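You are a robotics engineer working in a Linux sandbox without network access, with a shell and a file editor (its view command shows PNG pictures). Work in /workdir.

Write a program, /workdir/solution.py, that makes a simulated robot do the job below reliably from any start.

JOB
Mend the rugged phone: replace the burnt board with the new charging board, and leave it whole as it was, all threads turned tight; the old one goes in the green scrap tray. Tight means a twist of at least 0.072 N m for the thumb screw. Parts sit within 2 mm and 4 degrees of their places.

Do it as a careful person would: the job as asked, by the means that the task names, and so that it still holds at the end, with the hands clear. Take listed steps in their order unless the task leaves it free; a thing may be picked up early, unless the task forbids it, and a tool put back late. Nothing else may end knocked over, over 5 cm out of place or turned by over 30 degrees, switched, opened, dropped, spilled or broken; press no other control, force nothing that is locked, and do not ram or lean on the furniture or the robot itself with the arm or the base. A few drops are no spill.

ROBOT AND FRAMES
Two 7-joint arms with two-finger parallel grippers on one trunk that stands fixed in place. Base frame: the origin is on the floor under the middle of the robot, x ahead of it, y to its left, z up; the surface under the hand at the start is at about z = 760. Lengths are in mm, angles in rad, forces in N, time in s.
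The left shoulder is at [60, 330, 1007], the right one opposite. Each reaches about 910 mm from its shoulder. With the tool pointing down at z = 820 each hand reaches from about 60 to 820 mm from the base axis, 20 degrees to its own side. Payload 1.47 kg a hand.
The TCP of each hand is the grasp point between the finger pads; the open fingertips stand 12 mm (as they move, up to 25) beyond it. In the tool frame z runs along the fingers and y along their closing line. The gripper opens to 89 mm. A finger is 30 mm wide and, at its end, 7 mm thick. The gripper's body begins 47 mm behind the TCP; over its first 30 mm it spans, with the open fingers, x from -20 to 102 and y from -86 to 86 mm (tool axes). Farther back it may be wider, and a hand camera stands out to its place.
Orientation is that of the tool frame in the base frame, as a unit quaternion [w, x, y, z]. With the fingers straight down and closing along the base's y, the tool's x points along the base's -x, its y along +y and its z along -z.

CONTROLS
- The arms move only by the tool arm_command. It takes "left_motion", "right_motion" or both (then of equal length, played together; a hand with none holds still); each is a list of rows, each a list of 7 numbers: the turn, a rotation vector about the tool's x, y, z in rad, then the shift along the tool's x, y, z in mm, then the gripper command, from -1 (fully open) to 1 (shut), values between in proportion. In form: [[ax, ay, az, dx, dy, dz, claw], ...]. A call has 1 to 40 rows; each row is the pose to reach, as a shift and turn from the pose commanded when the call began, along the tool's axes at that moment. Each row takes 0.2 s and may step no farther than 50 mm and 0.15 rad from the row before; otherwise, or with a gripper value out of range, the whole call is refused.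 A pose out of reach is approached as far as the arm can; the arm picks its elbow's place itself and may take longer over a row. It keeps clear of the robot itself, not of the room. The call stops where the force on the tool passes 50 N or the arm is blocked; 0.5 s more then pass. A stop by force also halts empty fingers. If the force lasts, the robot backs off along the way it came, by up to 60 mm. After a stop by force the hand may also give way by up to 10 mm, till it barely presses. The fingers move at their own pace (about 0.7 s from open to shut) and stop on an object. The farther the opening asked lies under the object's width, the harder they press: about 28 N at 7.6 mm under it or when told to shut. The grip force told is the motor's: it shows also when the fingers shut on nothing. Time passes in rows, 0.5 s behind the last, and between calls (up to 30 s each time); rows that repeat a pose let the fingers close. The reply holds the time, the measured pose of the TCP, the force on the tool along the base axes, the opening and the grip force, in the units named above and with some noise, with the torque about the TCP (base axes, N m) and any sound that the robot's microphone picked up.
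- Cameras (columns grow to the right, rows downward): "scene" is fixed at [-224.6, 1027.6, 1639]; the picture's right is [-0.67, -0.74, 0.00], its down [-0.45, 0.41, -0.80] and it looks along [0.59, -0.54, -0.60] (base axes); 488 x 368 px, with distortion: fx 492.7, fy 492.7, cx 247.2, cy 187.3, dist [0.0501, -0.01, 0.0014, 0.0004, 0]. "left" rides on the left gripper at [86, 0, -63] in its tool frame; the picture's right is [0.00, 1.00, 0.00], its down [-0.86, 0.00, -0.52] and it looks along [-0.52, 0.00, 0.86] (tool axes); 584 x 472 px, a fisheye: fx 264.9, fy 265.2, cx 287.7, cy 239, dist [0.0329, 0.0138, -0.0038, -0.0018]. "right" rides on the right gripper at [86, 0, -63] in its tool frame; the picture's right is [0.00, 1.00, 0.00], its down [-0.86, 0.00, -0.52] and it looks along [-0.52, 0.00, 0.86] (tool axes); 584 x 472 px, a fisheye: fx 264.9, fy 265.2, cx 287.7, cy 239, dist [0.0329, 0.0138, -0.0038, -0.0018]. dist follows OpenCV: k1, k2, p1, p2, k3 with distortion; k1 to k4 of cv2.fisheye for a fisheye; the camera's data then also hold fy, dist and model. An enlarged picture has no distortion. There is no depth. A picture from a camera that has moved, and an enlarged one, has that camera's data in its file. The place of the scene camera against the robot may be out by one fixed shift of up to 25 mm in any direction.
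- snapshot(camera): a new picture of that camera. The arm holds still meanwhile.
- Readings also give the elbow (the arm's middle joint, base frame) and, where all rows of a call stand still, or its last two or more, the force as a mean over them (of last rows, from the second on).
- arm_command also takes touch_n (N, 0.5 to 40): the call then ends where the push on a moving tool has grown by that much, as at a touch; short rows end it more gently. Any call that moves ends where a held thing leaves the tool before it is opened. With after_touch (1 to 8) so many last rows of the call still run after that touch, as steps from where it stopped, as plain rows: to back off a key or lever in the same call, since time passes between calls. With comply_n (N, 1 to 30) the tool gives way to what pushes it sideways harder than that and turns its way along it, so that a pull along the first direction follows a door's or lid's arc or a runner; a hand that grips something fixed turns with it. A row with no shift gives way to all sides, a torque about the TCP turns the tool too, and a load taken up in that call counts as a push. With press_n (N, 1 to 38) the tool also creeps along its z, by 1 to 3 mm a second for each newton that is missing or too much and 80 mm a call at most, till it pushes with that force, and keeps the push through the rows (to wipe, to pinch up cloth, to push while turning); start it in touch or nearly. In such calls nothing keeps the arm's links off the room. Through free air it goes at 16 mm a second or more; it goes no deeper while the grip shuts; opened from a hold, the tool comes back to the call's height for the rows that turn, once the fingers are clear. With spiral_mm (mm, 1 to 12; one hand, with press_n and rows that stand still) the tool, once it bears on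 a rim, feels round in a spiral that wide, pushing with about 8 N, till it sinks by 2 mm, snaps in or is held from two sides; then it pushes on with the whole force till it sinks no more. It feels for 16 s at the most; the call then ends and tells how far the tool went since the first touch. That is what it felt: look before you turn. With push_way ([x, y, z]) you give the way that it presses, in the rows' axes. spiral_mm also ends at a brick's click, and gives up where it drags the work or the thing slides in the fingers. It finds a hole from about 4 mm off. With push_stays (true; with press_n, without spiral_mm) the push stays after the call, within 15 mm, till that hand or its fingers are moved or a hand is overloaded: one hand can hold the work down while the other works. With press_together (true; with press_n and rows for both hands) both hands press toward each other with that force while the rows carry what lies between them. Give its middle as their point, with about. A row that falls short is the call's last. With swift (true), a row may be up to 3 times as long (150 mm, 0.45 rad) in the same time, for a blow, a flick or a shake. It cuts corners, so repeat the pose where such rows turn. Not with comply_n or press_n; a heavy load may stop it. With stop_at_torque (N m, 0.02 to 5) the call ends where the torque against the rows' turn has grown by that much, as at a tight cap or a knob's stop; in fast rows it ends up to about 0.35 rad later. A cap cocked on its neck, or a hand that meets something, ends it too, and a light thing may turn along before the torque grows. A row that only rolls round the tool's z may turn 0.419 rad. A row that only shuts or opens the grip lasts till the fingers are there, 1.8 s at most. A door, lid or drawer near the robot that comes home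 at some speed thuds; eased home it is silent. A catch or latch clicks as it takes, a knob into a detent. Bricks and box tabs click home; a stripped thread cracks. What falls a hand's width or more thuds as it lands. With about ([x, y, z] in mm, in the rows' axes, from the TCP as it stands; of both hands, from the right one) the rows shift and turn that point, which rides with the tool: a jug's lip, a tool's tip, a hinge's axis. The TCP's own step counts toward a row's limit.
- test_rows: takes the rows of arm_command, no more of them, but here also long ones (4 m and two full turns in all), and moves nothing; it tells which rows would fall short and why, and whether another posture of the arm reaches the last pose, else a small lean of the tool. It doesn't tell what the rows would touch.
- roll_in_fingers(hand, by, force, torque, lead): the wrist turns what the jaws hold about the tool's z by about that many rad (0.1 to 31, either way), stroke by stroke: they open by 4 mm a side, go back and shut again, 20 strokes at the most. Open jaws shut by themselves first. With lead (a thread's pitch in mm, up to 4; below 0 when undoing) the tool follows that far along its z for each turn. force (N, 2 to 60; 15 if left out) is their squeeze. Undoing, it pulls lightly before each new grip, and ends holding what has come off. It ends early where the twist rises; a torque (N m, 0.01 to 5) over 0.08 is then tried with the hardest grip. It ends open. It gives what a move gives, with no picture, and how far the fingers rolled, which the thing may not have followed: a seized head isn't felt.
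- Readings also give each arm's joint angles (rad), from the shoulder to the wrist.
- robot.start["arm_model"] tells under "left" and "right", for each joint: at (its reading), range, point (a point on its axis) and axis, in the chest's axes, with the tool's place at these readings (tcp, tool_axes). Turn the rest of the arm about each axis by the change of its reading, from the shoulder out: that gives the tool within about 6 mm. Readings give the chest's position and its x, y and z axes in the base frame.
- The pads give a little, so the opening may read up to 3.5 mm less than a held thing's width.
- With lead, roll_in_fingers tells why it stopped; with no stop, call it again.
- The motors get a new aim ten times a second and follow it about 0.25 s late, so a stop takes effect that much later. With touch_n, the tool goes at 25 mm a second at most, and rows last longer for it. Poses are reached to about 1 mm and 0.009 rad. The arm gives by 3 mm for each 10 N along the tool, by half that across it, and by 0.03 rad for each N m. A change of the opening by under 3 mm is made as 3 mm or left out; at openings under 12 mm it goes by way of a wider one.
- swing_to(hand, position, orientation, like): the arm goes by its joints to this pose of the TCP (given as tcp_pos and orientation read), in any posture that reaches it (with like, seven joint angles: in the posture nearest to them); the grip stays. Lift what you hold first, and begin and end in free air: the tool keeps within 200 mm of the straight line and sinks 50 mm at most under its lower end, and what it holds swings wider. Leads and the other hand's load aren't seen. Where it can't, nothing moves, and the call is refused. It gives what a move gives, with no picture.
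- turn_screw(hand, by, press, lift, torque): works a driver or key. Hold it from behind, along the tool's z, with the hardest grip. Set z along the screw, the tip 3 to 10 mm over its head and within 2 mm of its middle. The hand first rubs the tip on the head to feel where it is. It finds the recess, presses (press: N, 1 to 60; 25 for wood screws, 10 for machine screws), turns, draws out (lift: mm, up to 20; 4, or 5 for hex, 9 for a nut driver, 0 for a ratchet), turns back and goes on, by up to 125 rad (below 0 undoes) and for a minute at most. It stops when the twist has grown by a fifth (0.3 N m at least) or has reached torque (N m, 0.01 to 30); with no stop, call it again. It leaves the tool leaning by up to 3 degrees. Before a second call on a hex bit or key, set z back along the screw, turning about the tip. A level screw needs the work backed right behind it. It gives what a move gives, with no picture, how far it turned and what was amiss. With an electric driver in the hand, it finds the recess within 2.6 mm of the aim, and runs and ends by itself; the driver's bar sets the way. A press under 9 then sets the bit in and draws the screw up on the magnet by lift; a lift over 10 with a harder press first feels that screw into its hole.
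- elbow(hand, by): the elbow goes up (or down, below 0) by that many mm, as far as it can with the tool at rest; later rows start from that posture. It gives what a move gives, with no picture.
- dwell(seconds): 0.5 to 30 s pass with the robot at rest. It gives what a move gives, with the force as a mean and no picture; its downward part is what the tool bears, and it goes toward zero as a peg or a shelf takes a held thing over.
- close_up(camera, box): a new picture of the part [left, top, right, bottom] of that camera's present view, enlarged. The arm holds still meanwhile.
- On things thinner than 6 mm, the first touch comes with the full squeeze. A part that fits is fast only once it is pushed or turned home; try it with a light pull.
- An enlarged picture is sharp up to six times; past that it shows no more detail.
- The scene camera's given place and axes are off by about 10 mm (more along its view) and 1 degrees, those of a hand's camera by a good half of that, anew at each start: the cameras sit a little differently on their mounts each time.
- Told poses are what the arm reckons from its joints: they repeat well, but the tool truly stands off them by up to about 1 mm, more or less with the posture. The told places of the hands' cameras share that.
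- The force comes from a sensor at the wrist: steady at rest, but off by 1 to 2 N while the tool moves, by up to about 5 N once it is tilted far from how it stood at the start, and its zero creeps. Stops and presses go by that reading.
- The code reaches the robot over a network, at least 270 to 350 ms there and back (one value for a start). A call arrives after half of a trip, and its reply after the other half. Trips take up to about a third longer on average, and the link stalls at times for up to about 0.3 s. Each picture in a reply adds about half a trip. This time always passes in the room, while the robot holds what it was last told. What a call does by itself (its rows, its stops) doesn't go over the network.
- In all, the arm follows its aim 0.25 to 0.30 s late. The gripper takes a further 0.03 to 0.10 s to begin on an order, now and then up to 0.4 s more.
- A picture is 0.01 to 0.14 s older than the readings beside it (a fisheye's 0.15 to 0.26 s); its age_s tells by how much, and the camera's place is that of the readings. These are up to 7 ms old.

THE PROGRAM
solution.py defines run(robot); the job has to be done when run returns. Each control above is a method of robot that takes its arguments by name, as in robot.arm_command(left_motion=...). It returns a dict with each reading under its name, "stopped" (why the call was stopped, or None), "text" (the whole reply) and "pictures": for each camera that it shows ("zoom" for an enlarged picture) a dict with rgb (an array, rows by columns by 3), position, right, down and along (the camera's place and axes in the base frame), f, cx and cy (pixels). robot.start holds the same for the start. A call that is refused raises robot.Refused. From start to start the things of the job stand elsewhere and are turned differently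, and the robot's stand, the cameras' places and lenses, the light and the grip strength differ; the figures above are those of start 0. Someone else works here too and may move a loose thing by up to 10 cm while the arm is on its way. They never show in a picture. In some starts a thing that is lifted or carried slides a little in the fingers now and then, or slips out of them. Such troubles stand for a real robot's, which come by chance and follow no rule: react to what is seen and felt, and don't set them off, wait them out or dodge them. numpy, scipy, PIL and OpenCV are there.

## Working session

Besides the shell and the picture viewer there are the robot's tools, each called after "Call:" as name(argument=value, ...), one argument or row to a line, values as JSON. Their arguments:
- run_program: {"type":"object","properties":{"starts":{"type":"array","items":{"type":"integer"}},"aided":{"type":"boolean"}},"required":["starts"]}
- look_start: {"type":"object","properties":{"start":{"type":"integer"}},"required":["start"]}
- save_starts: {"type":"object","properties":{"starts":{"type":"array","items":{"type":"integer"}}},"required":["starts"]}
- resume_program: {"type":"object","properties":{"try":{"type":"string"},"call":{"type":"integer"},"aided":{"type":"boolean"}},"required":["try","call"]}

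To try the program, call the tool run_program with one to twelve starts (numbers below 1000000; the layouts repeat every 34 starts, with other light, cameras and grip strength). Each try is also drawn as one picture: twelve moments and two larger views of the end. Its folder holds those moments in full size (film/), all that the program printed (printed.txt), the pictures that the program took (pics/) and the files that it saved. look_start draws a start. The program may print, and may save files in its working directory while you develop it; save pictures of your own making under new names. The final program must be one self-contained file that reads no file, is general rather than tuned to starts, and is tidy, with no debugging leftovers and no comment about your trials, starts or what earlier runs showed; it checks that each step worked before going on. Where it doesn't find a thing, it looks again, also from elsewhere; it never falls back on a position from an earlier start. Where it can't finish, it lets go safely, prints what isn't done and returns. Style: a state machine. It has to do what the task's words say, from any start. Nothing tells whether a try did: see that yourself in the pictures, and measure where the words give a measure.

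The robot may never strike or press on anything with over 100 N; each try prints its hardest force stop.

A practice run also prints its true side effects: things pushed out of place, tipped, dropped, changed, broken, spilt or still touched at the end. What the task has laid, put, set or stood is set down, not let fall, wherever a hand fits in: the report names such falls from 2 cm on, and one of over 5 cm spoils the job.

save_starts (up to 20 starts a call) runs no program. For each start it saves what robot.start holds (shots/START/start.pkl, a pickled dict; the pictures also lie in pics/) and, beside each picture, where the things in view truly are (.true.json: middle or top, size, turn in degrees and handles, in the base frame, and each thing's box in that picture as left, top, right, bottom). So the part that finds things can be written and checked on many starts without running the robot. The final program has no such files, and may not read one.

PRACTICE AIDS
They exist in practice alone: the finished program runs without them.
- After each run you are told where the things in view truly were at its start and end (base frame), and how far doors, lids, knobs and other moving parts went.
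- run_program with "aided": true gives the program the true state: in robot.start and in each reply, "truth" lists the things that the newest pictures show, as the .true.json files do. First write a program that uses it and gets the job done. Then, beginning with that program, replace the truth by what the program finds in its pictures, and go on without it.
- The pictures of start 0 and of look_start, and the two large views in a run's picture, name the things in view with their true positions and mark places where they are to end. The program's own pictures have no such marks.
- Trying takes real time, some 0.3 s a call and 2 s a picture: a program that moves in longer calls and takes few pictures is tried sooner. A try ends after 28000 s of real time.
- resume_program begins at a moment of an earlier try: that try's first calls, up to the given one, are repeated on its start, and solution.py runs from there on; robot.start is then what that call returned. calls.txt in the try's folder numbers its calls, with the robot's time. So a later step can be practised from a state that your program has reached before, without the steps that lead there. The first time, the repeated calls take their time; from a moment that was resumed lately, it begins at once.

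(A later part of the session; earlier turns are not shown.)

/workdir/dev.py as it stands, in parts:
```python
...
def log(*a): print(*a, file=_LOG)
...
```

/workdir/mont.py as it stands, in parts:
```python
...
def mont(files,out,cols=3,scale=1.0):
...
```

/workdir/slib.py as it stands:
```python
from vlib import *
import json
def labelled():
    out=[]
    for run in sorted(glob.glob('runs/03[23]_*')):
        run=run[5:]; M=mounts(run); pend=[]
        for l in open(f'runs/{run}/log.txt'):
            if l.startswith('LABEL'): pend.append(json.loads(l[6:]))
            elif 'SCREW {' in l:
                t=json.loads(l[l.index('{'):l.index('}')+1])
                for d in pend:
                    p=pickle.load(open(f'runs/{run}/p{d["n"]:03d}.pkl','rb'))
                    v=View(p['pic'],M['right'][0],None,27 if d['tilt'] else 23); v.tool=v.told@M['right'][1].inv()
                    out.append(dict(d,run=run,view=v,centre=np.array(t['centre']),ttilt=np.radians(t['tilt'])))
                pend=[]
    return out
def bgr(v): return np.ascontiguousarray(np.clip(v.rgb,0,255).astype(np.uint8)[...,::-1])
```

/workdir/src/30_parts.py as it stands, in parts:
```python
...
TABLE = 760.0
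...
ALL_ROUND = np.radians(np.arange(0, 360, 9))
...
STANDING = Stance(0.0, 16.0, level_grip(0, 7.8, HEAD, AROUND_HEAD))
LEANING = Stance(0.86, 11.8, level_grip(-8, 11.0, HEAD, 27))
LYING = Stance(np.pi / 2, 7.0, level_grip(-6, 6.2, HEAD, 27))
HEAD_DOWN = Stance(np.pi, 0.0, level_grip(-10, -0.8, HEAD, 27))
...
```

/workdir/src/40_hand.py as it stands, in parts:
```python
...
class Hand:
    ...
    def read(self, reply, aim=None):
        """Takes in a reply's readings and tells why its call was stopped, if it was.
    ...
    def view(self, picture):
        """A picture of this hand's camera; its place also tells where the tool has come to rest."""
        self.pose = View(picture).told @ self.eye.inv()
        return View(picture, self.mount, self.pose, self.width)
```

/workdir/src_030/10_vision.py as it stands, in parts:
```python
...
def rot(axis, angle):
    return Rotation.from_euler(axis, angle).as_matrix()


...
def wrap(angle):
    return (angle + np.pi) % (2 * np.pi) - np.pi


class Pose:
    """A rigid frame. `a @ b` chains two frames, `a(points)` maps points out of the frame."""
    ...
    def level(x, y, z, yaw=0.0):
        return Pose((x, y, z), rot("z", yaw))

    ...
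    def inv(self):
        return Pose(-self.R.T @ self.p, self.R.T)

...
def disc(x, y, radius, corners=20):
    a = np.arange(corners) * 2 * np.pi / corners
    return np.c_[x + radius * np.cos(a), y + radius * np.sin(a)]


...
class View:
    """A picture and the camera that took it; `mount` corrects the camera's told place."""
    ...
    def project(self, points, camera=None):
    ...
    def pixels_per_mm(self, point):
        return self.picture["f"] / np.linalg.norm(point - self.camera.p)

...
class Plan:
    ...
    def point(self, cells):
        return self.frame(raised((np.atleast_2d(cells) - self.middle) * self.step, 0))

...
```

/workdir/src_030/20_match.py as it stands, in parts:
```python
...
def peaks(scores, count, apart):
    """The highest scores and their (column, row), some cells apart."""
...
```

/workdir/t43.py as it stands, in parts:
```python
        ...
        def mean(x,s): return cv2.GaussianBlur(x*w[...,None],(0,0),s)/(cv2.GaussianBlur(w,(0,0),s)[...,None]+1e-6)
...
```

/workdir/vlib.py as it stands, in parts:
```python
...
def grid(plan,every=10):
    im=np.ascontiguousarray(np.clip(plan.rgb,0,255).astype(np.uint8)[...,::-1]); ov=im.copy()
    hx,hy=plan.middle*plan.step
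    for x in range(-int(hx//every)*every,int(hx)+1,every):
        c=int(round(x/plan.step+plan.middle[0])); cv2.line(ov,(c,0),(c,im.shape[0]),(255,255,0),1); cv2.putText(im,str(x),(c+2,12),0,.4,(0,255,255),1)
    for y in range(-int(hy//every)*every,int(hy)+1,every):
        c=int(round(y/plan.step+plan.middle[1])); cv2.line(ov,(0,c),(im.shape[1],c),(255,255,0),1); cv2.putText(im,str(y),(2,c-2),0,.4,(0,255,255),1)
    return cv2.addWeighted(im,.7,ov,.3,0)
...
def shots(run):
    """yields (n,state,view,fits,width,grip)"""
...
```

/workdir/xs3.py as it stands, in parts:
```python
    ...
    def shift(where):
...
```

View /workdir/v/a.png

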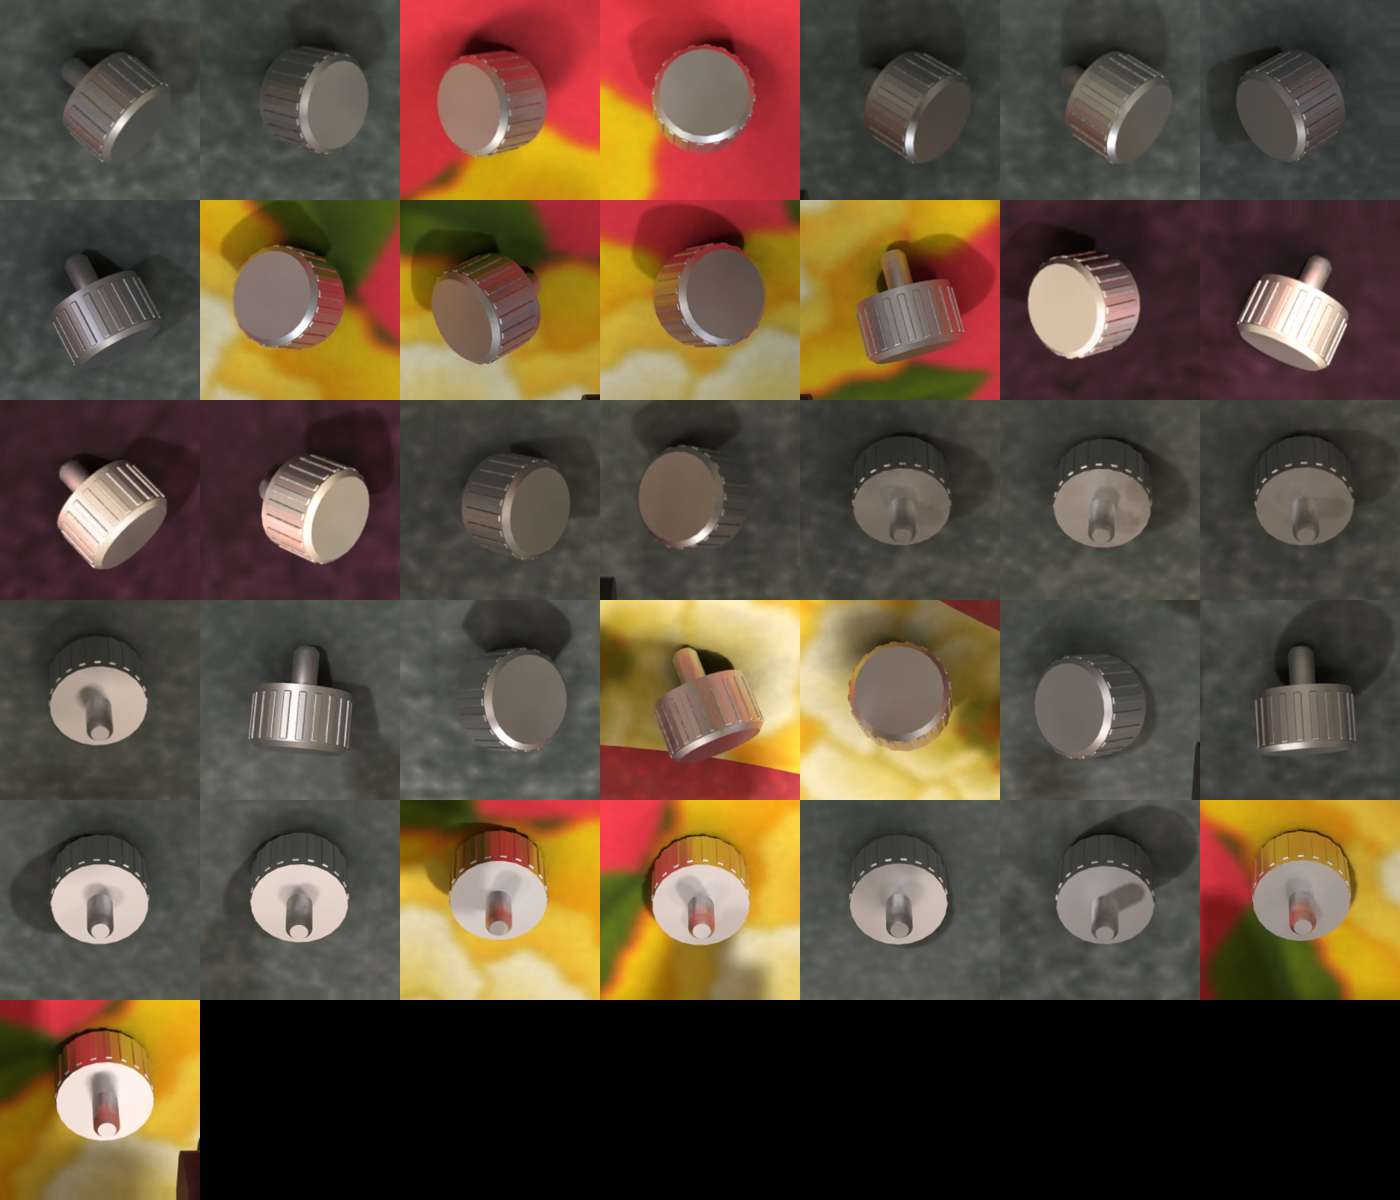

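```bash
cd /workdir; cat > sdet.py <<'E'
from slib import *
def screw_lines(eye):
    """What shows of a screw from a place in its own frame: points, and the way in which a line runs through each."""
    lines = []
    for radius, z in ((6.3, 0), (6.9, -0.7), (6.9, -8), (1.2, -16)):
        ring = disc(0, 0, 1, 8 + int(4 * radius))
        lines += [(radius * x, radius * y, z, -y, x, 0) for x, y in ring]
    facing = np.arctan2(eye[1], eye[0])
    for radius, zs, angles in ((7.0, np.arange(-7, -1, 1.2), (-1.55, -0.9, -0.3, 0.3, 0.9, 1.55)), (1.7, np.arange(-15, -8, 0.7), (-1.55, 1.55))):
        lines += [(radius * np.cos(facing + a), radius * np.sin(facing + a), z, 0, 0, 1) for z in zs for a in angles]
    lines += [(x, y, 0, 0, 0, 0) for radius in (1.5, 4) for x, y in disc(0, 0, radius, 10)]
    lines = np.array(lines)
    ray = eye - lines[:, :3]
    x, y, z = (lines[:, :3] + np.arange(1, 40)[:, None, None] * 0.5 * ray / np.linalg.norm(ray, axis=1, keepdims=True)).T
    inside = (z < -0.1) & (z > -15.9) & (np.hypot(x, y) < np.where(z > -7.9, np.minimum(6.2 - z, 6.7), 1.1))
    return np.hsplit(lines[~inside.any(1)], 2)

PAR=dict(step=0.3,blur=0.22,floor=0.04,along=0.5,wide=0.3,face=1.0,bias=0.15)
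def search_screw(view, around, reach, ground=TABLE, P=PAR, stances=None):
    step=P['step']
    ray = around - view.camera.p
    ray /= np.linalg.norm(ray)
    across = np.cross(ray, view.camera.R[:,1]); across/=np.linalg.norm(across)
    fine=2
    facing = Pose(around, np.column_stack([across, np.cross(ray, across), ray]))
    span, rim = int(reach/step), int(16/step)
    plan = view.plan(facing, (span+rim)*step, (span+rim)*step, step/fine)
    gy, gx = np.gradient(cv2.GaussianBlur(np.log(plan.rgb + 30), (0, 0), P['blur']/plan.step*.7), axis=(0, 1))
    def strength(s):
        size = np.linalg.norm(s, axis=2)*P['blur']/plan.step
        return cv2.GaussianBlur(size/(size+P['floor']),(0,0),P['wide']/plan.step)[::fine,::fine].astype(np.float32)
    maps=[strength(np.cos(a)*gy-np.sin(a)*gx) for a in np.arange(12)*np.pi/12]
    even=-P['face']*np.max(maps,0)+P.get('fb',0.25)
    maps=[maps[k]-P['along']*maps[(k+6)%12]-P['bias'] for k in range(12)]+[even]
    results=[]
    for stance in stances or (STANDING,LEANING,LYING,HEAD_DOWN):
        best=(-9,None)
        for yaw in (ALL_ROUND if 0<stance.tilt<3 else [0]):
            turn=rot('z',yaw)@rot('y',-stance.tilt)
            mid=ground+stance.height-6*turn[2,2]
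            body=Pose(around+ray*(mid-around[2])/ray[2]+6*turn[:,2],turn)
            pts,ways=screw_lines(body.inv()(view.camera.p))
            def cells(q):
                d=body(q)-view.camera.p
                return plan.cell(view.camera.p+d*((around-view.camera.p)@ray/(d@ray))[:,None])/fine
            a=cells(pts); t=cells(pts+0.1*ways)-a
            kind=np.where(ways.any(1),np.round(np.arctan2(t[:,1],t[:,0])*12/np.pi).astype(int)%12,12)
            a=np.clip(np.round(a).astype(int)-span,0,2*rim)
            score=sum(maps[k][y:y+2*span+1,x:x+2*span+1] for k,(x,y) in zip(kind,a))/np.sqrt(len(a)*120)
            _,s,_,cell=cv2.minMaxLoc(score)
            if s>best[0]:
                d=plan.point((np.array(cell)+rim)*fine)[0]-view.camera.p
                top=view.camera.p+d*(mid-view.camera.p[2])/d[2]+6*turn[:,2]
                best=(s,Pose.level(*top,yaw))
        results.append((best[0],stance,best[1]))
    return results
def draw(v,stance,pose,size=200):
    im=bgr(v); body=pose@Pose(R=rot('y',-stance.tilt)); pts,ways=screw_lines(body.inv()(v.camera.p))
    c=v.project(body((0,0,-7)))[0]; s=v.pixels_per_mm(pose.p)*14; k=size/(2*s)
    im=cv2.resize(cv2.getRectSubPix(im,(int(2*s),int(2*s)),tuple(map(float,c))),(size,size),interpolation=cv2.INTER_AREA)
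    for p,w in zip(v.project(body(pts)),ways): cv2.circle(im,tuple(int(x) for x in (p-c)*k+size/2),1,(0,255,0) if w.any() else (255,0,0),-1)
    return im
E
cat > t51.py <<'E'
from sdet import *
L=[d for d in labelled() if not d['back']]
ims=[]; bad=0; t0=time.time(); S=[]
for i,d in enumerate(L):
    r=search_screw(d['view'],d['centre']+(3,-4,0),12)
    s,st,pose=max(r,key=lambda x:x[0]); c=(pose@Pose(R=rot('y',-st.tilt)))((0,0,-8))
    ok=abs(st.tilt-d['ttilt'])<.1 and np.linalg.norm((c-d['centre'])[:2])<2.2 and (not 0<st.tilt<3 or abs(wrap(pose.yaw-d['yaw']))<.25)
    sc=sorted(x[0] for x in r); S.append((round(d['ttilt'],1),s,sc[-1]-sc[-2]))
    if not ok: print(i,d['run'],d['n'],'true %.1f'%d['ttilt'],np.array([x[0] for x in r]),c-d['centre'],'%.2f'%wrap(pose.yaw-d['yaw']))
    if not ok or i%8==0: ims.append(draw(d['view'],st,pose,280))
print((time.time()-t0)/len(L)); S=np.array(S)
for t in set(S[:,0]): print(t,np.percentile(S[S[:,0]==t,1],[0,10,50,100]),np.percentile(S[S[:,0]==t,2],[0,10,50]))
mont(ims[:20],'v/a.png',5)
E
python3 t51.py
```

```text
0 032_start107 67 true 0.0 [0.25 0.27 0.16 0.15] [-0.83 -7.65 -1.42] -1.18
1 032_start107 70 true 0.0 [0.26 0.27 0.17 0.14] [ 0.34 -7.15 -1.42] -1.02
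17 032_start109 119 true 1.6 [0.09 0.16 0.25 0.11] [-7.79  1.16  0.  ] -3.14
24 032_start109 204 true 1.6 [0.14 0.15 0.25 0.19] [-14.32 -24.51 -36.  ] 0.07
25 032_start109 207 true 1.6 [0.15 0.17 0.27 0.2 ] [-24.26  -9.64 -36.  ] 0.07
57 033_start111 143 true 0.9 [0.15 0.2  0.23 0.2 ] [-0.22 -2.27  1.  ] -0.17
78 033_start120 93 true 0.9 [0.13 0.2  0.22 0.22] [-0.65 -0.72  2.  ] 0.00
83 033_start120 141 true 0.9 [0.17 0.19 0.22 0.2 ] [-0.92 -2.71  1.  ] -0.18
87 033_start120 191 true 1.6 [0.09 0.13 0.21 0.12] [-6.88  0.54  0.  ] -3.14
0.46659232924381894
0.0 [0.23 0.24 0.28 0.35] [0.01 0.02 0.06]
1.6 [0.21 0.22 0.25 0.31] [0.03 0.05 0.09]
3.1 [0.21 0.21 0.24 0.27] [0.02 0.02 0.03]
0.9 [0.2  0.21 0.24 0.31] [0.01 0.02 0.1 ]
```

View /workdir/v/a.png

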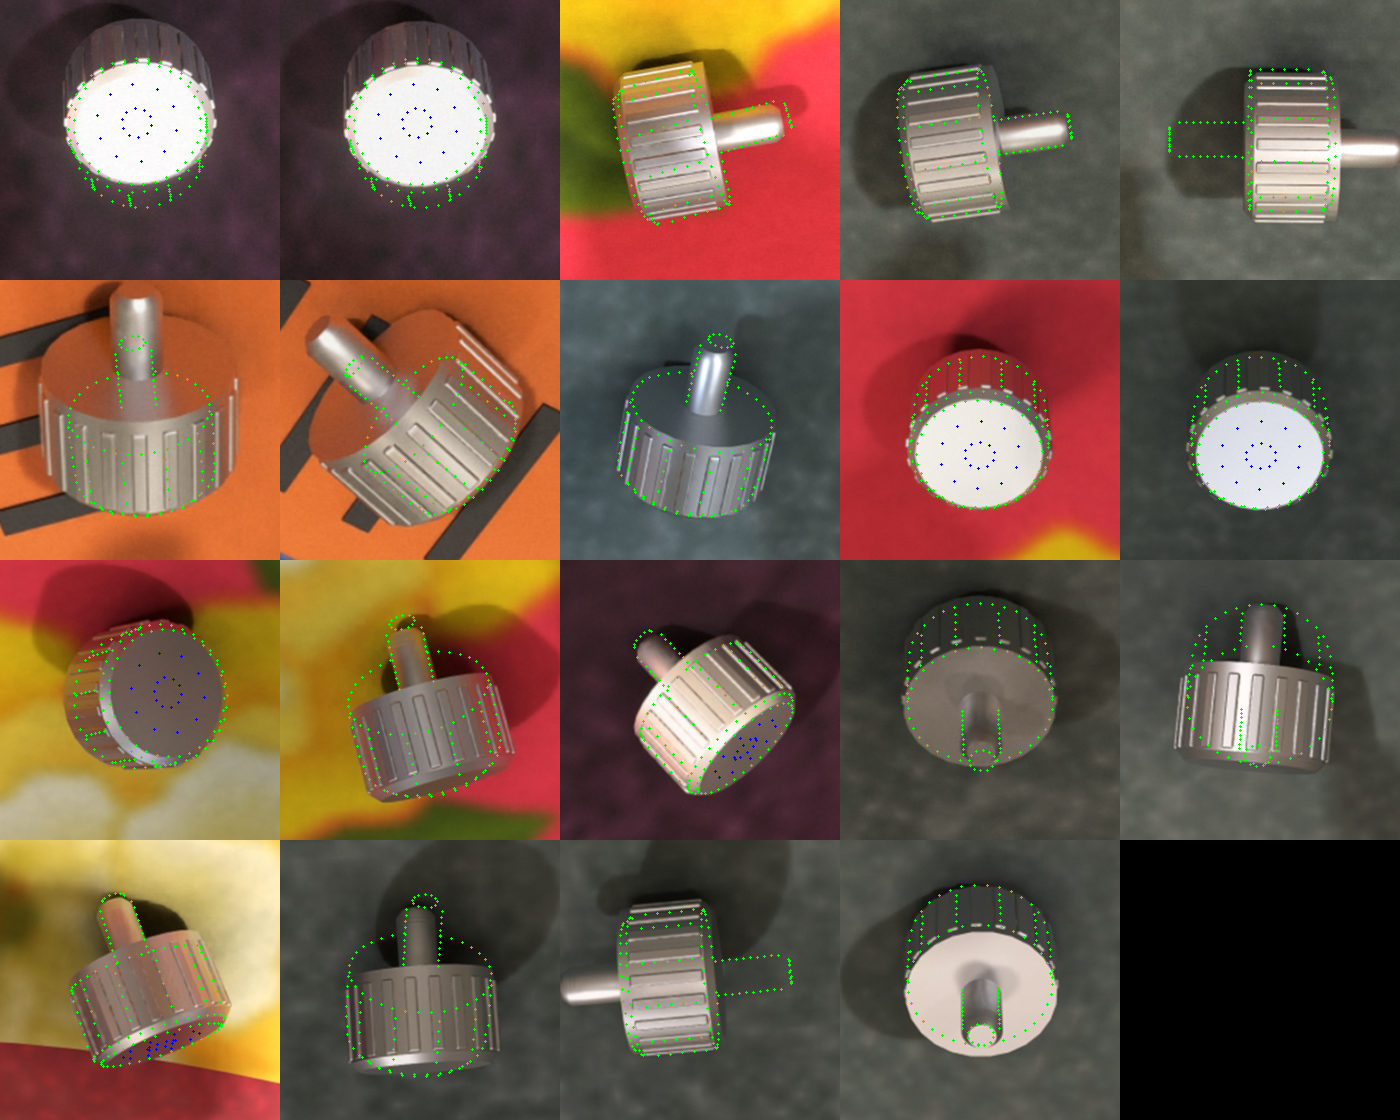

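```bash
cd /workdir; cat > t52.py <<'E'
from sdet import *
L=[d for d in labelled() if not d['back']]
ims=[]
for i in (17,87):
    d=L[i]; v=d['view']; c=d['centre']
    ax=np.array([np.cos(d['yaw']),np.sin(d['yaw']),0]); ray=c-v.camera.p; ray/=np.linalg.norm(ray); print(ray@ax)
    y=np.cross(ray,ax); y/=np.linalg.norm(y)
    pl=v.plan(Pose(c,np.column_stack([ax,y,np.cross(ax,y)])),11,11,0.032)
    pl.rgb=255*(pl.rgb/255)**.6
    ims.append(grid(pl,2))
mont(ims,'v/a.png',2)
E
python3 t52.py
```

```text
0.07319347844141423
0.1201813622934883
```

View /workdir/v/a.png

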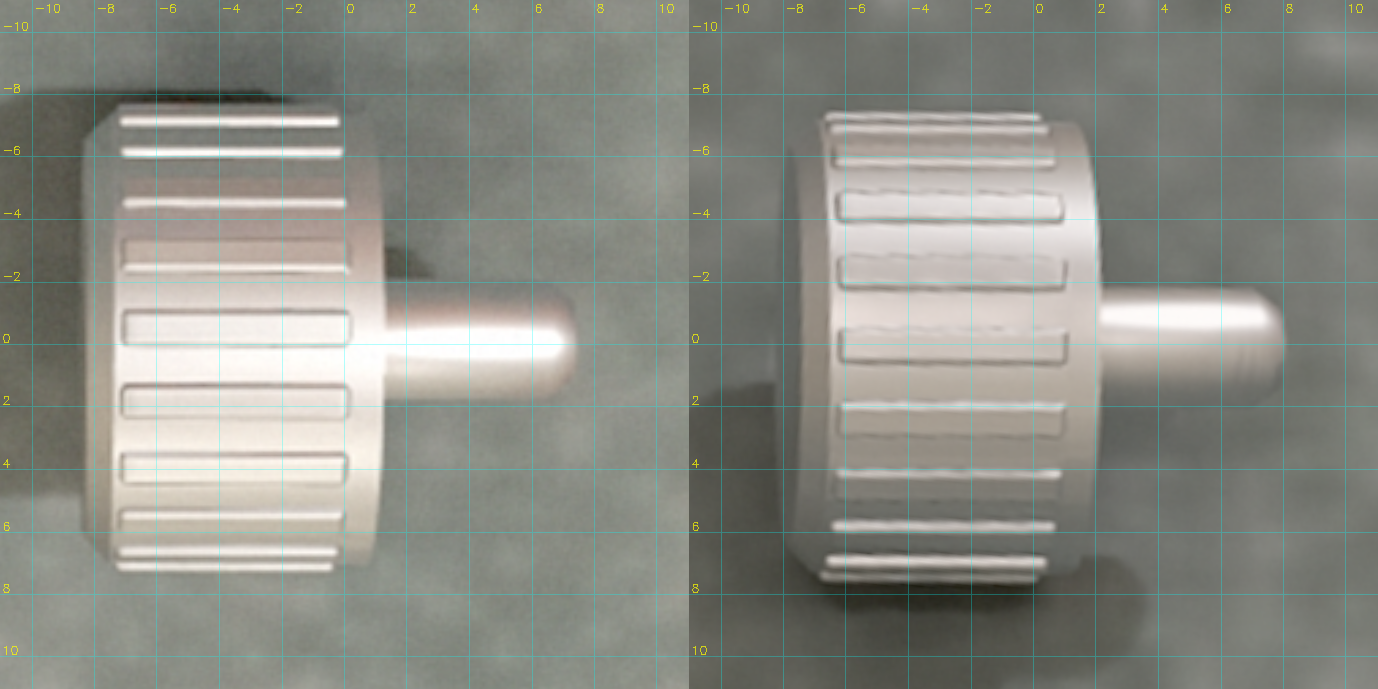

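```bash
cd /workdir; python3 - <<'E'
s=open('sdet.py').read()
s=s.replace("((6.3, 0), (6.9, -0.7), (6.9, -8), (1.2, -16))","((6.25, 0), (7.0, -0.9), (7.0, -9), (1.2, -15.6))")
s=s.replace("(7.0, np.arange(-7, -1, 1.2)","(7.15, np.arange(-7.5, -1, 1.2)").replace("(1.7, np.arange(-15, -8, 0.7)","(1.85, np.arange(-14.7, -9, 0.6)")
s=s.replace("(z > -15.9) & (np.hypot(x, y) < np.where(z > -7.9, np.minimum(6.2 - z, 6.7), 1.1))","(z > -15.5) & (np.hypot(x, y) < np.where(z > -8.9, np.minimum(6.0 - z, 6.85), 1.1))")
open('sdet.py','w').write(s)
E
cat > t53.py <<'E'
from sdet import *
from multiprocessing import Pool
L=[d for d in labelled() if not d['back'] and d['centre'][2]<780]
def test(ch):
    P=dict(PAR,**ch); S=[]; bad=[]
    for i,d in enumerate(L):
        r=search_screw(d['view'],d['centre']+(1,-2,0),9,P=P)
        s,st,pose=max(r,key=lambda x:x[0]); c=(pose@Pose(R=rot('y',-st.tilt)))((0,0,-8))
        ok=abs(st.tilt-d['ttilt'])<.1 and np.linalg.norm((c-d['centre'])[:2])<2.2 and (not 0<st.tilt<3 or abs(wrap(pose.yaw-d['yaw']))<.25)
        tr=[x[0] for x in r if abs(x[1].tilt-d['ttilt'])<.1][0]; ot=max(x[0] for x in r if abs(x[1].tilt-d['ttilt'])>.1)
        S.append((tr,(tr-ot)/tr))
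        if not ok: bad.append(i)
    S=np.array(S); return '%s bad %s true %s margin %s'%(ch,bad,np.percentile(S[:,0],[0,10,50]),np.percentile(S[:,1],[0,5,20,50]))
with Pool(2) as p:
    for r in p.imap(test,eval(sys.argv[1])): print(r,flush=True)
E
export OMP_NUM_THREADS=1; python3 t53.py "[{},dict(floor=.02),dict(floor=.01),dict(blur=.15,floor=.015),dict(wide=.2,floor=.02),dict(along=0,floor=.02,bias=.25),dict(along=1,floor=.02,bias=.1),dict(bias=.05,floor=.02),dict(bias=.25,floor=.02),dict(face=.5,fb=.15,floor=.02)]"
```

```text
{} bad [19, 85] true [0.23 0.25 0.29] margin [0.02 0.17 0.25 0.34]
{'floor': 0.02} bad [19, 23, 55, 76, 81, 85] true [0.26 0.29 0.33] margin [-0.12  0.08  0.22  0.31]
{'floor': 0.01} bad [7, 19, 21, 23, 24, 31, 35, 51, 55, 67, 69, 76, 78, 81, 84, 85] true [0.27 0.3  0.34] margin [-0.25 -0.04  0.14  0.24]
{'blur': 0.15, 'floor': 0.015} bad [19, 23, 55, 76, 81, 85] true [0.24 0.27 0.31] margin [-0.12  0.07  0.22  0.31]
{'wide': 0.2, 'floor': 0.02} bad [19, 23, 76, 81, 85] true [0.28 0.31 0.35] margin [-0.05  0.11  0.24  0.32]
{'along': 0, 'floor': 0.02, 'bias': 0.25} bad [19, 22, 23, 51, 55, 76, 81, 85] true [0.4  0.43 0.48] margin [-0.13  0.01  0.12  0.19]
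{'along': 1, 'floor': 0.02, 'bias': 0.1} bad [24, 76, 81, 85] true [0.04 0.09 0.13] margin [-0.53  0.12  0.48  0.67]
{'bias': 0.05, 'floor': 0.02} bad [19, 23, 55, 76, 81, 85] true [0.36 0.38 0.43] margin [-0.1   0.05  0.16  0.24]
{'bias': 0.25, 'floor': 0.02} bad [19, 55, 76, 81, 85] true [0.16 0.19 0.23] margin [-0.17  0.14  0.3   0.43]
{'face': 0.5, 'fb': 0.15, 'floor': 0.02} bad [85] true [0.29 0.3  0.33] margin [0.02 0.12 0.2  0.29]
```

```bash
cd /workdir; export OMP_NUM_THREADS=1; python3 t53.py "[dict(floor=.06,face=.5,fb=.12),dict(floor=.04,face=.5,fb=.12),dict(floor=.05,blur=.3,wide=.2,face=.5,fb=.12),dict(floor=.04,wide=.2,face=.5,fb=.12,along=.7,bias=.1),dict(floor=.08,blur=.3,wide=.15,face=.7,fb=.15,along=.7,bias=.1),dict(floor=.06,blur=.4,wide=.15,face=.7,fb=.15,along=.5,bias=.15)]"
```

```text
{'floor': 0.06, 'face': 0.5, 'fb': 0.12} bad [] true [0.19 0.22 0.26] margin [0.1  0.14 0.23 0.38]
{'floor': 0.04, 'face': 0.5, 'fb': 0.12} bad [85] true [0.23 0.25 0.29] margin [0.09 0.15 0.22 0.35]
{'floor': 0.05, 'blur': 0.3, 'wide': 0.2, 'face': 0.5, 'fb': 0.12} bad [85] true [0.26 0.29 0.33] margin [0.12 0.16 0.23 0.35]
{'floor': 0.04, 'wide': 0.2, 'face': 0.5, 'fb': 0.12, 'along': 0.7, 'bias': 0.1} bad [85] true [0.23 0.26 0.29] margin [0.13 0.17 0.26 0.4 ]
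{'floor': 0.08, 'blur': 0.3, 'wide': 0.15, 'face': 0.7, 'fb': 0.15, 'along': 0.7, 'bias': 0.1} bad [85] true [0.21 0.25 0.29] margin [0.14 0.21 0.25 0.41]
{'floor': 0.06, 'blur': 0.4, 'wide': 0.15, 'face': 0.7, 'fb': 0.15, 'along': 0.5, 'bias': 0.15} bad [85] true [0.26 0.29 0.34] margin [0.07 0.13 0.2  0.31]
```

```bash
cd /workdir; sed -i 's/^PAR=.*/PAR=dict(step=0.3,blur=0.3,floor=0.06,along=0.7,wide=0.15,face=0.7,fb=.15,bias=0.1)/' sdet.py; cat > t54.py <<'E'
from sdet import *
L=[d for d in labelled() if d['back']]
def blobs(view,frame,reach,mode,down=1):
    if down>1:
        view=View(dict(view.picture,rgb=cv2.GaussianBlur(view.rgb,(0,0),.45*down)),view.told.inv()@view.camera,view.tool,view.width)
    step=0.5*down
    plan=view.plan(frame,reach+16,reach+16,step)
    im=np.log(plan.rgb+30)
    G=lambda a,s: cv2.GaussianBlur(a,(0,0),s/step)
    if mode=='sharp':
        e=np.linalg.norm(G(im,.5*step*1.2)-G(im,step*1.6),axis=2); e=e/(e+.05)
        sc=G(e,4)-np.max([ndimage.shift(G(e,3),(y/step,x/step),order=0) for x,y in disc(0,0,16,12)],0)*.5-.5*G(e,14)
    elif mode=='spot':
        a=G(im,3); sc=np.min([np.linalg.norm(a-ndimage.shift(a,(y/step,x/step,0),order=0,mode='nearest'),axis=2) for x,y in disc(0,0,14,12)],0)
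    elif mode=='var':
        v=np.sqrt(np.maximum(G((im**2).sum(2),3.5)-(G(im,3.5)**2).sum(2),0)); v=np.log(v+.03)
        sc=v-np.mean([ndimage.shift(v,(y/step,x/step),order=0,mode='nearest') for x,y in disc(0,0,19,12)],0)
    elif mode=='allways':
        gy,gx=np.gradient(G(im,step*.9),axis=(0,1)); out=[]
        for x,y in disc(0,0,1,16):
            s=np.linalg.norm(x*gx+y*gy,axis=2)-.5*np.linalg.norm(y*gx-x*gy,axis=2); s=s/(np.abs(s)+.03)
            out.append(np.max([ndimage.shift(G(s,.8),(-r*y/step,-r*x/step),order=0) for r in (4,5.5,7,8.5)],0)-.5*ndimage.shift(G(np.abs(s),2),(-14*y/step,-14*x/step),order=0))
        sc=np.mean(out,0)
    elif mode=='grey':
        r=G(plan.rgb,2.5); grey=(r.min(2)+10)/(r.max(2)+10)
        e=np.linalg.norm(G(im,.6*step)-G(im,step*1.6),axis=2); e=G(e/(e+.05),3.5)
        ring=np.sort([ndimage.shift(e,(y/step,x/step),order=0,mode='nearest') for x,y in disc(0,0,17,12)],0)
        sc=(e-ring[8])*grey
    sc[~plan.seen]=-9
    return [plan.point(c)[0] for s,c in peaks(sc,30,12/step)]
for down in (1,2):
  for mode in sys.argv[1:]:
    R=[]; t0=time.time()
    for d in L:
        g=blobs(d['view'],Pose((*d['around'][:2],768)),130,mode,down)
        c=d['view'].camera.p; q=c+(d['centre']-c)*(768-c[2])/(d['centre'][2]-c[2])
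        R.append(next((k for k,p in enumerate(g) if np.linalg.norm(p[:2]-q[:2])<9),99))
    print(down,mode,R,'%.2f'%((time.time()-t0)/len(L)))
E
python3 t54.py sharp spot var allways grey
```

```text
1 sharp [21, 10, 1, 0, 2, 3, 16, 4, 0, 1, 0, 0, 22, 5, 2, 0, 0, 0, 0, 11, 8, 2, 6, 3, 19, 18, 1, 5, 2, 16, 11, 0, 1, 0, 18, 0, 0, 0, 15, 5, 10, 5, 16, 0, 0, 3, 0, 6] 0.21
1 spot [0, 19, 0, 0, 1, 99, 0, 0, 10, 0, 1, 1, 2, 0, 0, 0, 2, 0, 0, 0, 0, 0, 3, 4, 0, 0, 19, 4, 3, 0, 0, 0, 0, 10, 0, 0, 0, 0, 0, 5, 99, 22, 0, 0, 0, 6, 0, 9] 0.32
1 var [0, 99, 0, 0, 27, 99, 3, 5, 0, 0, 0, 0, 99, 0, 0, 0, 0, 0, 0, 0, 0, 5, 8, 3, 4, 0, 9, 99, 99, 0, 0, 1, 7, 5, 0, 0, 0, 0, 0, 8, 99, 7, 0, 0, 0, 99, 0, 99] 0.15
1 allways [0, 2, 0, 3, 2, 5, 0, 0, 5, 4, 2, 0, 7, 0, 0, 1, 19, 1, 3, 0, 0, 0, 2, 9, 0, 0, 1, 5, 3, 0, 0, 0, 0, 7, 0, 11, 2, 0, 0, 0, 12, 26, 0, 0, 1, 0, 0, 1] 1.38
1 grey [3, 99, 2, 0, 11, 12, 29, 14, 0, 3, 3, 0, 99, 21, 22, 1, 1, 0, 0, 6, 18, 1, 99, 1, 8, 4, 2, 99, 21, 19, 4, 0, 0, 0, 4, 0, 0, 0, 5, 10, 28, 0, 13, 0, 0, 16, 0, 21] 0.21
2 sharp [0, 22, 0, 0, 4, 5, 0, 0, 0, 4, 0, 0, 99, 0, 0, 1, 0, 0, 0, 1, 0, 0, 9, 0, 0, 0, 0, 15, 7, 0, 0, 0, 0, 0, 0, 0, 0, 0, 0, 5, 99, 0, 0, 0, 0, 8, 0, 15] 0.05
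2 spot [0, 16, 0, 0, 0, 99, 0, 0, 9, 0, 1, 1, 2, 0, 0, 0, 2, 0, 0, 0, 0, 0, 3, 4, 0, 0, 18, 4, 3, 0, 0, 0, 0, 8, 0, 0, 0, 0, 0, 4, 99, 21, 0, 0, 0, 6, 0, 8] 0.09
2 var [0, 99, 0, 0, 99, 99, 7, 5, 0, 0, 1, 2, 99, 0, 0, 0, 0, 0, 1, 0, 0, 7, 13, 3, 4, 0, 7, 99, 99, 0, 0, 1, 4, 2, 0, 0, 0, 0, 0, 9, 99, 8, 0, 0, 0, 99, 0, 99] 0.04
2 allways [0, 2, 0, 0, 1, 4, 0, 0, 2, 0, 0, 0, 8, 0, 0, 0, 5, 0, 1, 0, 0, 0, 5, 9, 0, 0, 0, 4, 2, 0, 0, 0, 0, 6, 0, 8, 0, 0, 0, 0, 99, 19, 0, 0, 1, 0, 0, 0] 0.31
2 grey [0, 99, 0, 0, 18, 24, 2, 0, 0, 1, 0, 0, 99, 0, 0, 0, 0, 0, 0, 1, 0, 1, 9, 3, 0, 0, 1, 99, 99, 0, 2, 0, 1, 0, 0, 0, 0, 0, 0, 7, 99, 0, 0, 0, 0, 26, 0, 26] 0.05
```

```bash
cd /workdir; cat > t55.py <<'E'
from sdet import *
import sdet
from multiprocessing import Pool
L=[d for d in labelled() if d['back']]
sdet.ALL_ROUND=np.radians(np.arange(0,360,18))
def one(a):
    i,ch,down=a; d=L[i]; view=d['view']; P=dict(PAR,**ch)
    if down>1: view=View(dict(view.picture,rgb=cv2.resize(cv2.resize(view.rgb,None,fx=1/down,fy=1/down,interpolation=cv2.INTER_AREA),view.rgb.shape[1::-1],interpolation=cv2.INTER_CUBIC)),view.told.inv()@view.camera,view.tool,view.width)
    out=[]; t0=time.time()
    for x in (-100,-33,33,100):
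        for y in (-100,-33,33,100):
            s,st,p=max(search_screw(view,np.array([d['around'][0]+x,d['around'][1]+y,768]),33,P=P),key=lambda r:r[0]); out.append((s,(p@Pose(R=rot('y',-st.tilt)))((0,0,-8))))
    out.sort(key=lambda r:-r[0])
    c=view.camera.p; q=c+(d['centre']-c)*(768-c[2])/(d['centre'][2]-c[2])
    k=next((k for k,(s,p) in enumerate(out) if np.linalg.norm(p[:2]-q[:2])<9),99)
    return k,out[k][0] if k<99 else 0,max(s for s,p in out if np.linalg.norm(p[:2]-q[:2])>15),time.time()-t0
with Pool(2) as p:
    for ch,down in eval(sys.argv[1]):
        R=np.array(p.map(one,[(i,ch,down) for i in range(len(L))])); print(ch,down,R[:,0].astype(int).tolist(),np.percentile(R[:,1],[0,10,50]),np.percentile(R[:,2],[50,90,100]),R[:,3].mean(),flush=True)
E
export OMP_NUM_THREADS=1; python3 t55.py "[(dict(step=.6,blur=.5,wide=.3),1),(dict(step=.6,blur=.7,wide=.3),1.7)]"
```

```text
{'step': 0.6, 'blur': 0.5, 'wide': 0.3} 1 [0, 0, 1, 2, 3, 2, 0, 0, 1, 4, 1, 4, 99, 9, 0, 0, 0, 0, 0, 0, 0, 0, 1, 5, 0, 0, 0, 0, 0, 0, 0, 0, 0, 3, 0, 0, 0, 0, 0, 0, 99, 0, 0, 0, 0, 0, 0, 0] [0.   0.17 0.28] [0.23 0.28 0.32] 4.104329943656921
{'step': 0.6, 'blur': 0.7, 'wide': 0.3} 1.7 [0, 0, 2, 2, 4, 4, 0, 0, 2, 4, 5, 2, 99, 5, 0, 0, 0, 1, 0, 0, 0, 0, 1, 5, 0, 0, 0, 0, 5, 0, 0, 0, 0, 3, 0, 0, 0, 0, 0, 0, 99, 1, 0, 0, 0, 0, 0, 0] [0.  0.2 0.3] [0.25 0.32 0.34] 5.339940905570984
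```

```bash
cd /workdir; cat > t56.py <<'E'
from sdet import *
from multiprocessing import Pool
rng=np.random.default_rng(0); N=[]
for run in ('030_start119','030_start121','030_start123','030_start127','029_start112'):
    for n,state,mk,fits,w in shots(run):
        if state in('SHELL_OFF','BATTERY_OUT','SPEAKER_OUT','SCRAP_BOARD','BOARD_IN','BATTERY_IN','FETCH_BOARD') and rng.random()<.6: N.append((run,n,mk))
def one(i):
    run,n,mk=N[i]; v=mk(); ray=v.camera.R[:,2]; c=v.camera.p+ray*(768-v.camera.p[2])/ray[2]
    half=min(200/v.pixels_per_mm(c),60)
    if v.pixels_per_mm(c)<3: return 0,None,None
    return max(search_screw(v,c,half*.8,P=dict(PAR,**CH)),key=lambda r:r[0])
CH=eval(sys.argv[1]) if len(sys.argv)>1 else {}
with Pool(2) as p: R=p.map(one,range(len(N)))
o=np.argsort([-r[0] for r in R]); print(len(N),np.array([R[i][0] for i in o[:30]]))
mont([draw(N[i][2](),R[i][1],R[i][2],230) for i in o[:18]],'v/a.png',6)
E
export OMP_NUM_THREADS=1; time python3 t56.py
```

```text
66 [0.32 0.31 0.3  0.29 0.28 0.28 0.27 0.27 0.25 0.25 0.25 0.24 0.24 0.23 0.23 0.22 0.22 0.22 0.22 0.22 0.21 0.21 0.21 0.21 0.21 0.21 0.2  0.2  0.2  0.2 ]
real	0m22.891s
user	0m38.508s
sys	0m1.310s
```

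View /workdir/v/a.png

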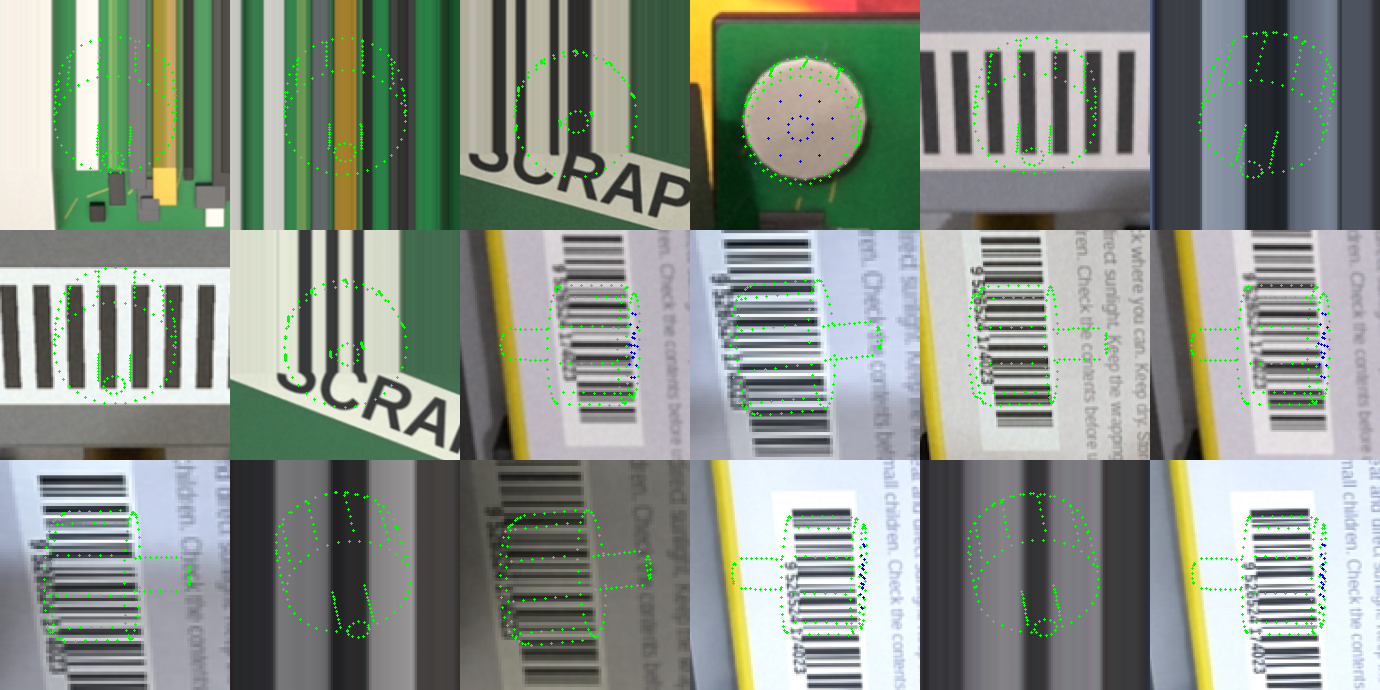

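```bash
cd /workdir; python3 - <<'E'
s=open('sdet.py').read()
s=s.replace("""            score=sum(maps[k][y:y+2*span+1,x:x+2*span+1] for k,(x,y) in zip(kind,a))/np.sqrt(len(a)*120)
""","""            sums=np.zeros((5,2*span+1,2*span+1),np.float32)
            for k,(x,y) in zip(kind,a): sums[k//3]+=maps[k][y:y+2*span+1,x:x+2*span+1]
            counts=np.bincount(kind//3,minlength=5)
            score=sums.sum(0)/np.sqrt(len(a)*120)+P['least']*(sums[:4]/(counts[:4,None,None]+4)).min(0)-P['calm']*around_[rim:-rim,rim:-rim]
""")
s=s.replace("    results=[]\n","""    busy=np.max(maps[:12],0)+P['bias']; busy[~plan.seen[::fine,::fine]]=0.4
    ring=np.zeros((2*rim+1,)*2,np.float32); cv2.circle(ring,(rim,rim),int(13.5/step),1,int(3/step))
    around_=cv2.filter2D(busy,-1,ring/ring.sum())
    maps=[m*plan.seen[::fine,::fine] for m in maps]
    results=[]
""")
s=s.replace("PAR=dict(","PAR=dict(least=.5,calm=.5,")
open('sdet.py','w').write(s)
E
export OMP_NUM_THREADS=1; python3 t53.py "[{},dict(least=1,calm=1),dict(least=0,calm=1),dict(least=.3,calm=.8)]"; python3 t56.py "dict(least=1,calm=1)";  python3 t56.py "dict(least=0,calm=1)"; python3 t56.py
```

```text
{} bad [81, 85] true [0.1  0.17 0.29] margin [-0.07  0.21  0.35  0.55]
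{'least': 1, 'calm': 1} bad [17, 76, 81, 85] true [-0.02  0.08  0.27] margin [-2.8   0.22  0.45  0.7 ]
{'least': 0, 'calm': 1} bad [85] true [-0.08 -0.    0.08] margin [-28.96  -3.13   0.74   1.29]
{'least': 0.3, 'calm': 0.8} bad [85] true [0.   0.08 0.18] margin [0.23 0.35 0.5  0.83]
66 [0.18 0.14 0.13 0.11 0.1  0.1  0.09 0.09 0.07 0.06 0.05 0.05 0.05 0.03 0.03 0.01 0.01 0.   0.   0.   0.   0.   0.   0.   0.   0.   0.   0.   0.   0.  ]
66 [ 0.05  0.05  0.04  0.04  0.04  0.04  0.02  0.02  0.01  0.    0.    0.    0.    0.    0.    0.    0.    0.    0.    0.    0.    0.    0.    0.   -0.   -0.
 -0.01 -0.01 -0.02 -0.03]
66 [0.23 0.18 0.16 0.16 0.16 0.15 0.14 0.14 0.14 0.13 0.13 0.12 0.11 0.11 0.1  0.1  0.1  0.09 0.08 0.07 0.07 0.07 0.07 0.06 0.05 0.05 0.05 0.05 0.05 0.04]Traceback (most recent call last):
  File "/workdir/t56.py", line 15, in <module>
    mont([draw(N[i][2](),R[i][1],R[i][2],230) for i in o[:18]],'v/a.png',6)
          ~~~~^^^^^^^^^^^^^^^^^^^^^^^^^^^^^^^
  File "/workdir/sdet.py", line 65, in draw
    im=bgr(v); body=pose@Pose(R=rot('y',-stance.tilt)); pts,ways=screw_lines(body.inv()(v.camera.p))
                                         ^^^^^^^^^^^
AttributeError: 'NoneType' object has no attribute 'tilt'
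```

View /workdir/v/a.png

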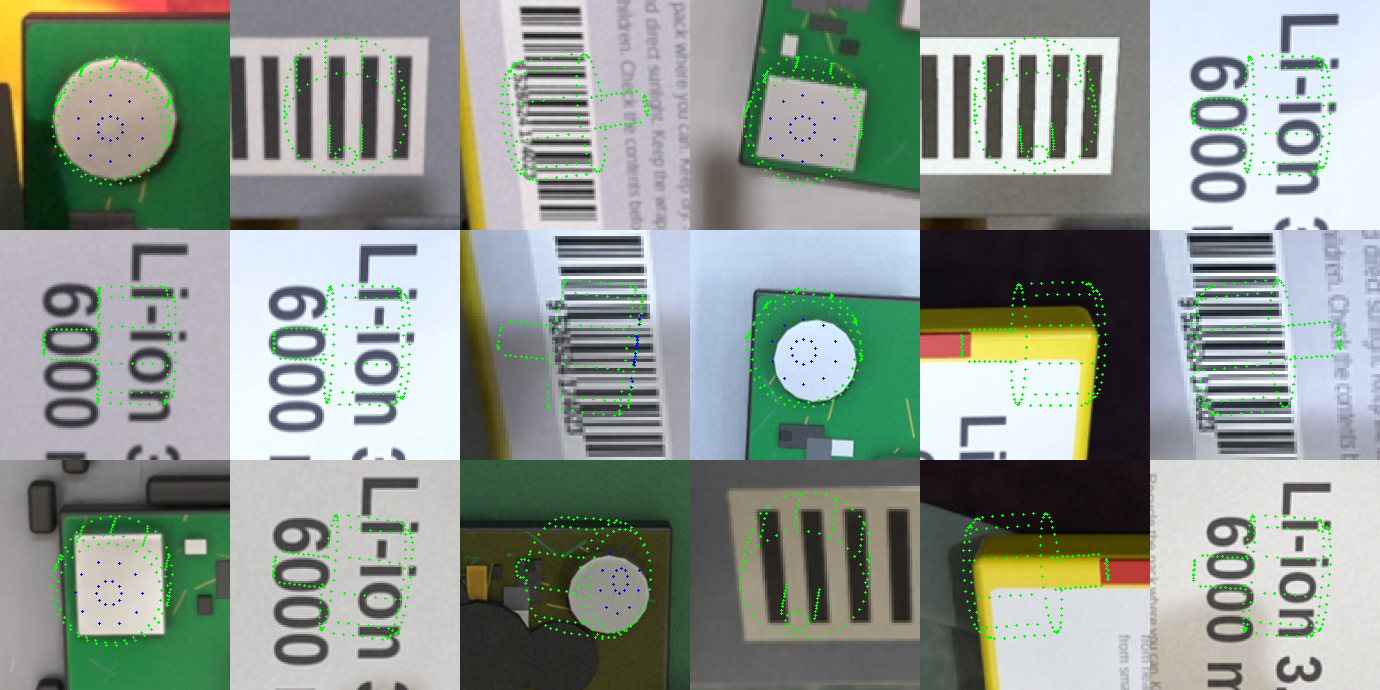

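```bash
cd /workdir; export OMP_NUM_THREADS=1; python3 t53.py "[dict(least=.5,calm=0),dict(least=.3,calm=0),dict(least=.3,calm=.25)]"; python3 t56.py "dict(least=.5,calm=0)";  python3 t56.py "dict(least=.3,calm=0.25)"; python3 t55.py "[(dict(step=.6,blur=.5,wide=.3,least=.5,calm=0),1),(dict(step=.6,blur=.5,wide=.3,least=.3,calm=.25),1)]"
```

```text
{'least': 0.5, 'calm': 0} bad [81, 85] true [0.25 0.29 0.4 ] margin [-0.02  0.15  0.26  0.35]
{'least': 0.3, 'calm': 0} bad [85] true [0.25 0.28 0.36] margin [0.06 0.16 0.26 0.38]
{'least': 0.3, 'calm': 0.25} bad [85] true [0.17 0.22 0.31] margin [0.07 0.2  0.3  0.47]
66 [0.4  0.32 0.31 0.3  0.27 0.27 0.26 0.26 0.25 0.25 0.24 0.24 0.23 0.23 0.22 0.22 0.22 0.21 0.21 0.21 0.21 0.21 0.2  0.2  0.19 0.19 0.19 0.18 0.18 0.18]
66 [0.27 0.23 0.22 0.21 0.18 0.18 0.18 0.18 0.17 0.17 0.16 0.16 0.16 0.16 0.15 0.15 0.15 0.14 0.14 0.13 0.13 0.13 0.12 0.12 0.12 0.11 0.11 0.1  0.1  0.09]
{'step': 0.6, 'blur': 0.5, 'wide': 0.3, 'least': 0.5, 'calm': 0} 1 [0, 0, 0, 2, 1, 2, 0, 0, 2, 6, 0, 1, 99, 3, 0, 0, 0, 0, 0, 0, 0, 0, 0, 4, 0, 0, 0, 0, 0, 0, 0, 0, 0, 4, 0, 2, 0, 0, 0, 0, 99, 0, 0, 0, 0, 0, 0, 0] [0.   0.22 0.38] [0.26 0.36 0.43] 3.2644999474287033
{'step': 0.6, 'blur': 0.5, 'wide': 0.3, 'least': 0.3, 'calm': 0.25} 1 [0, 0, 0, 2, 2, 4, 0, 0, 1, 4, 0, 0, 99, 2, 0, 0, 0, 0, 0, 0, 0, 0, 0, 5, 0, 0, 0, 0, 0, 0, 0, 0, 0, 3, 0, 2, 0, 0, 0, 0, 99, 0, 0, 0, 0, 0, 0, 0] [0.   0.13 0.28] [0.17 0.26 0.32] 2.752007707953453
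```

```bash
cd /workdir; cat > t57.py <<'E'
from sdet import *
import sdet
L=[d for d in labelled() if d['back']]
sdet.ALL_ROUND=np.radians(np.arange(0,360,18)); P=dict(PAR,step=.6,blur=.5,wide=.3,least=.3,calm=0)
ims=[]
for i in (3,5,9,23,33,40):
    d=L[i]; view=d['view']; im=bgr(view); out=[]
    for x in (-100,-33,33,100):
        for y in (-100,-33,33,100):
            s,st,p=max(search_screw(view,np.array([d['around'][0]+x,d['around'][1]+y,768]),33,P=P),key=lambda r:r[0]); out.append((s,(p@Pose(R=rot('y',-st.tilt)))((0,0,-8))))
    out.sort(key=lambda r:-r[0])
    for s,p in out[:7]:
        c=tuple(int(x) for x in view.project(p)[0]); cv2.circle(im,c,18,(255,255,0),1); cv2.putText(im,'%.2f'%s,(c[0]+16,c[1]-12),0,.5,(0,255,255),1)
    cv2.circle(im,tuple(int(x) for x in view.project(d['centre'])[0]),24,(0,255,0),1); ims.append(im)
mont(ims,'v/a.png',3,.85)
E
python3 t57.py
```

```text
(no output)
```

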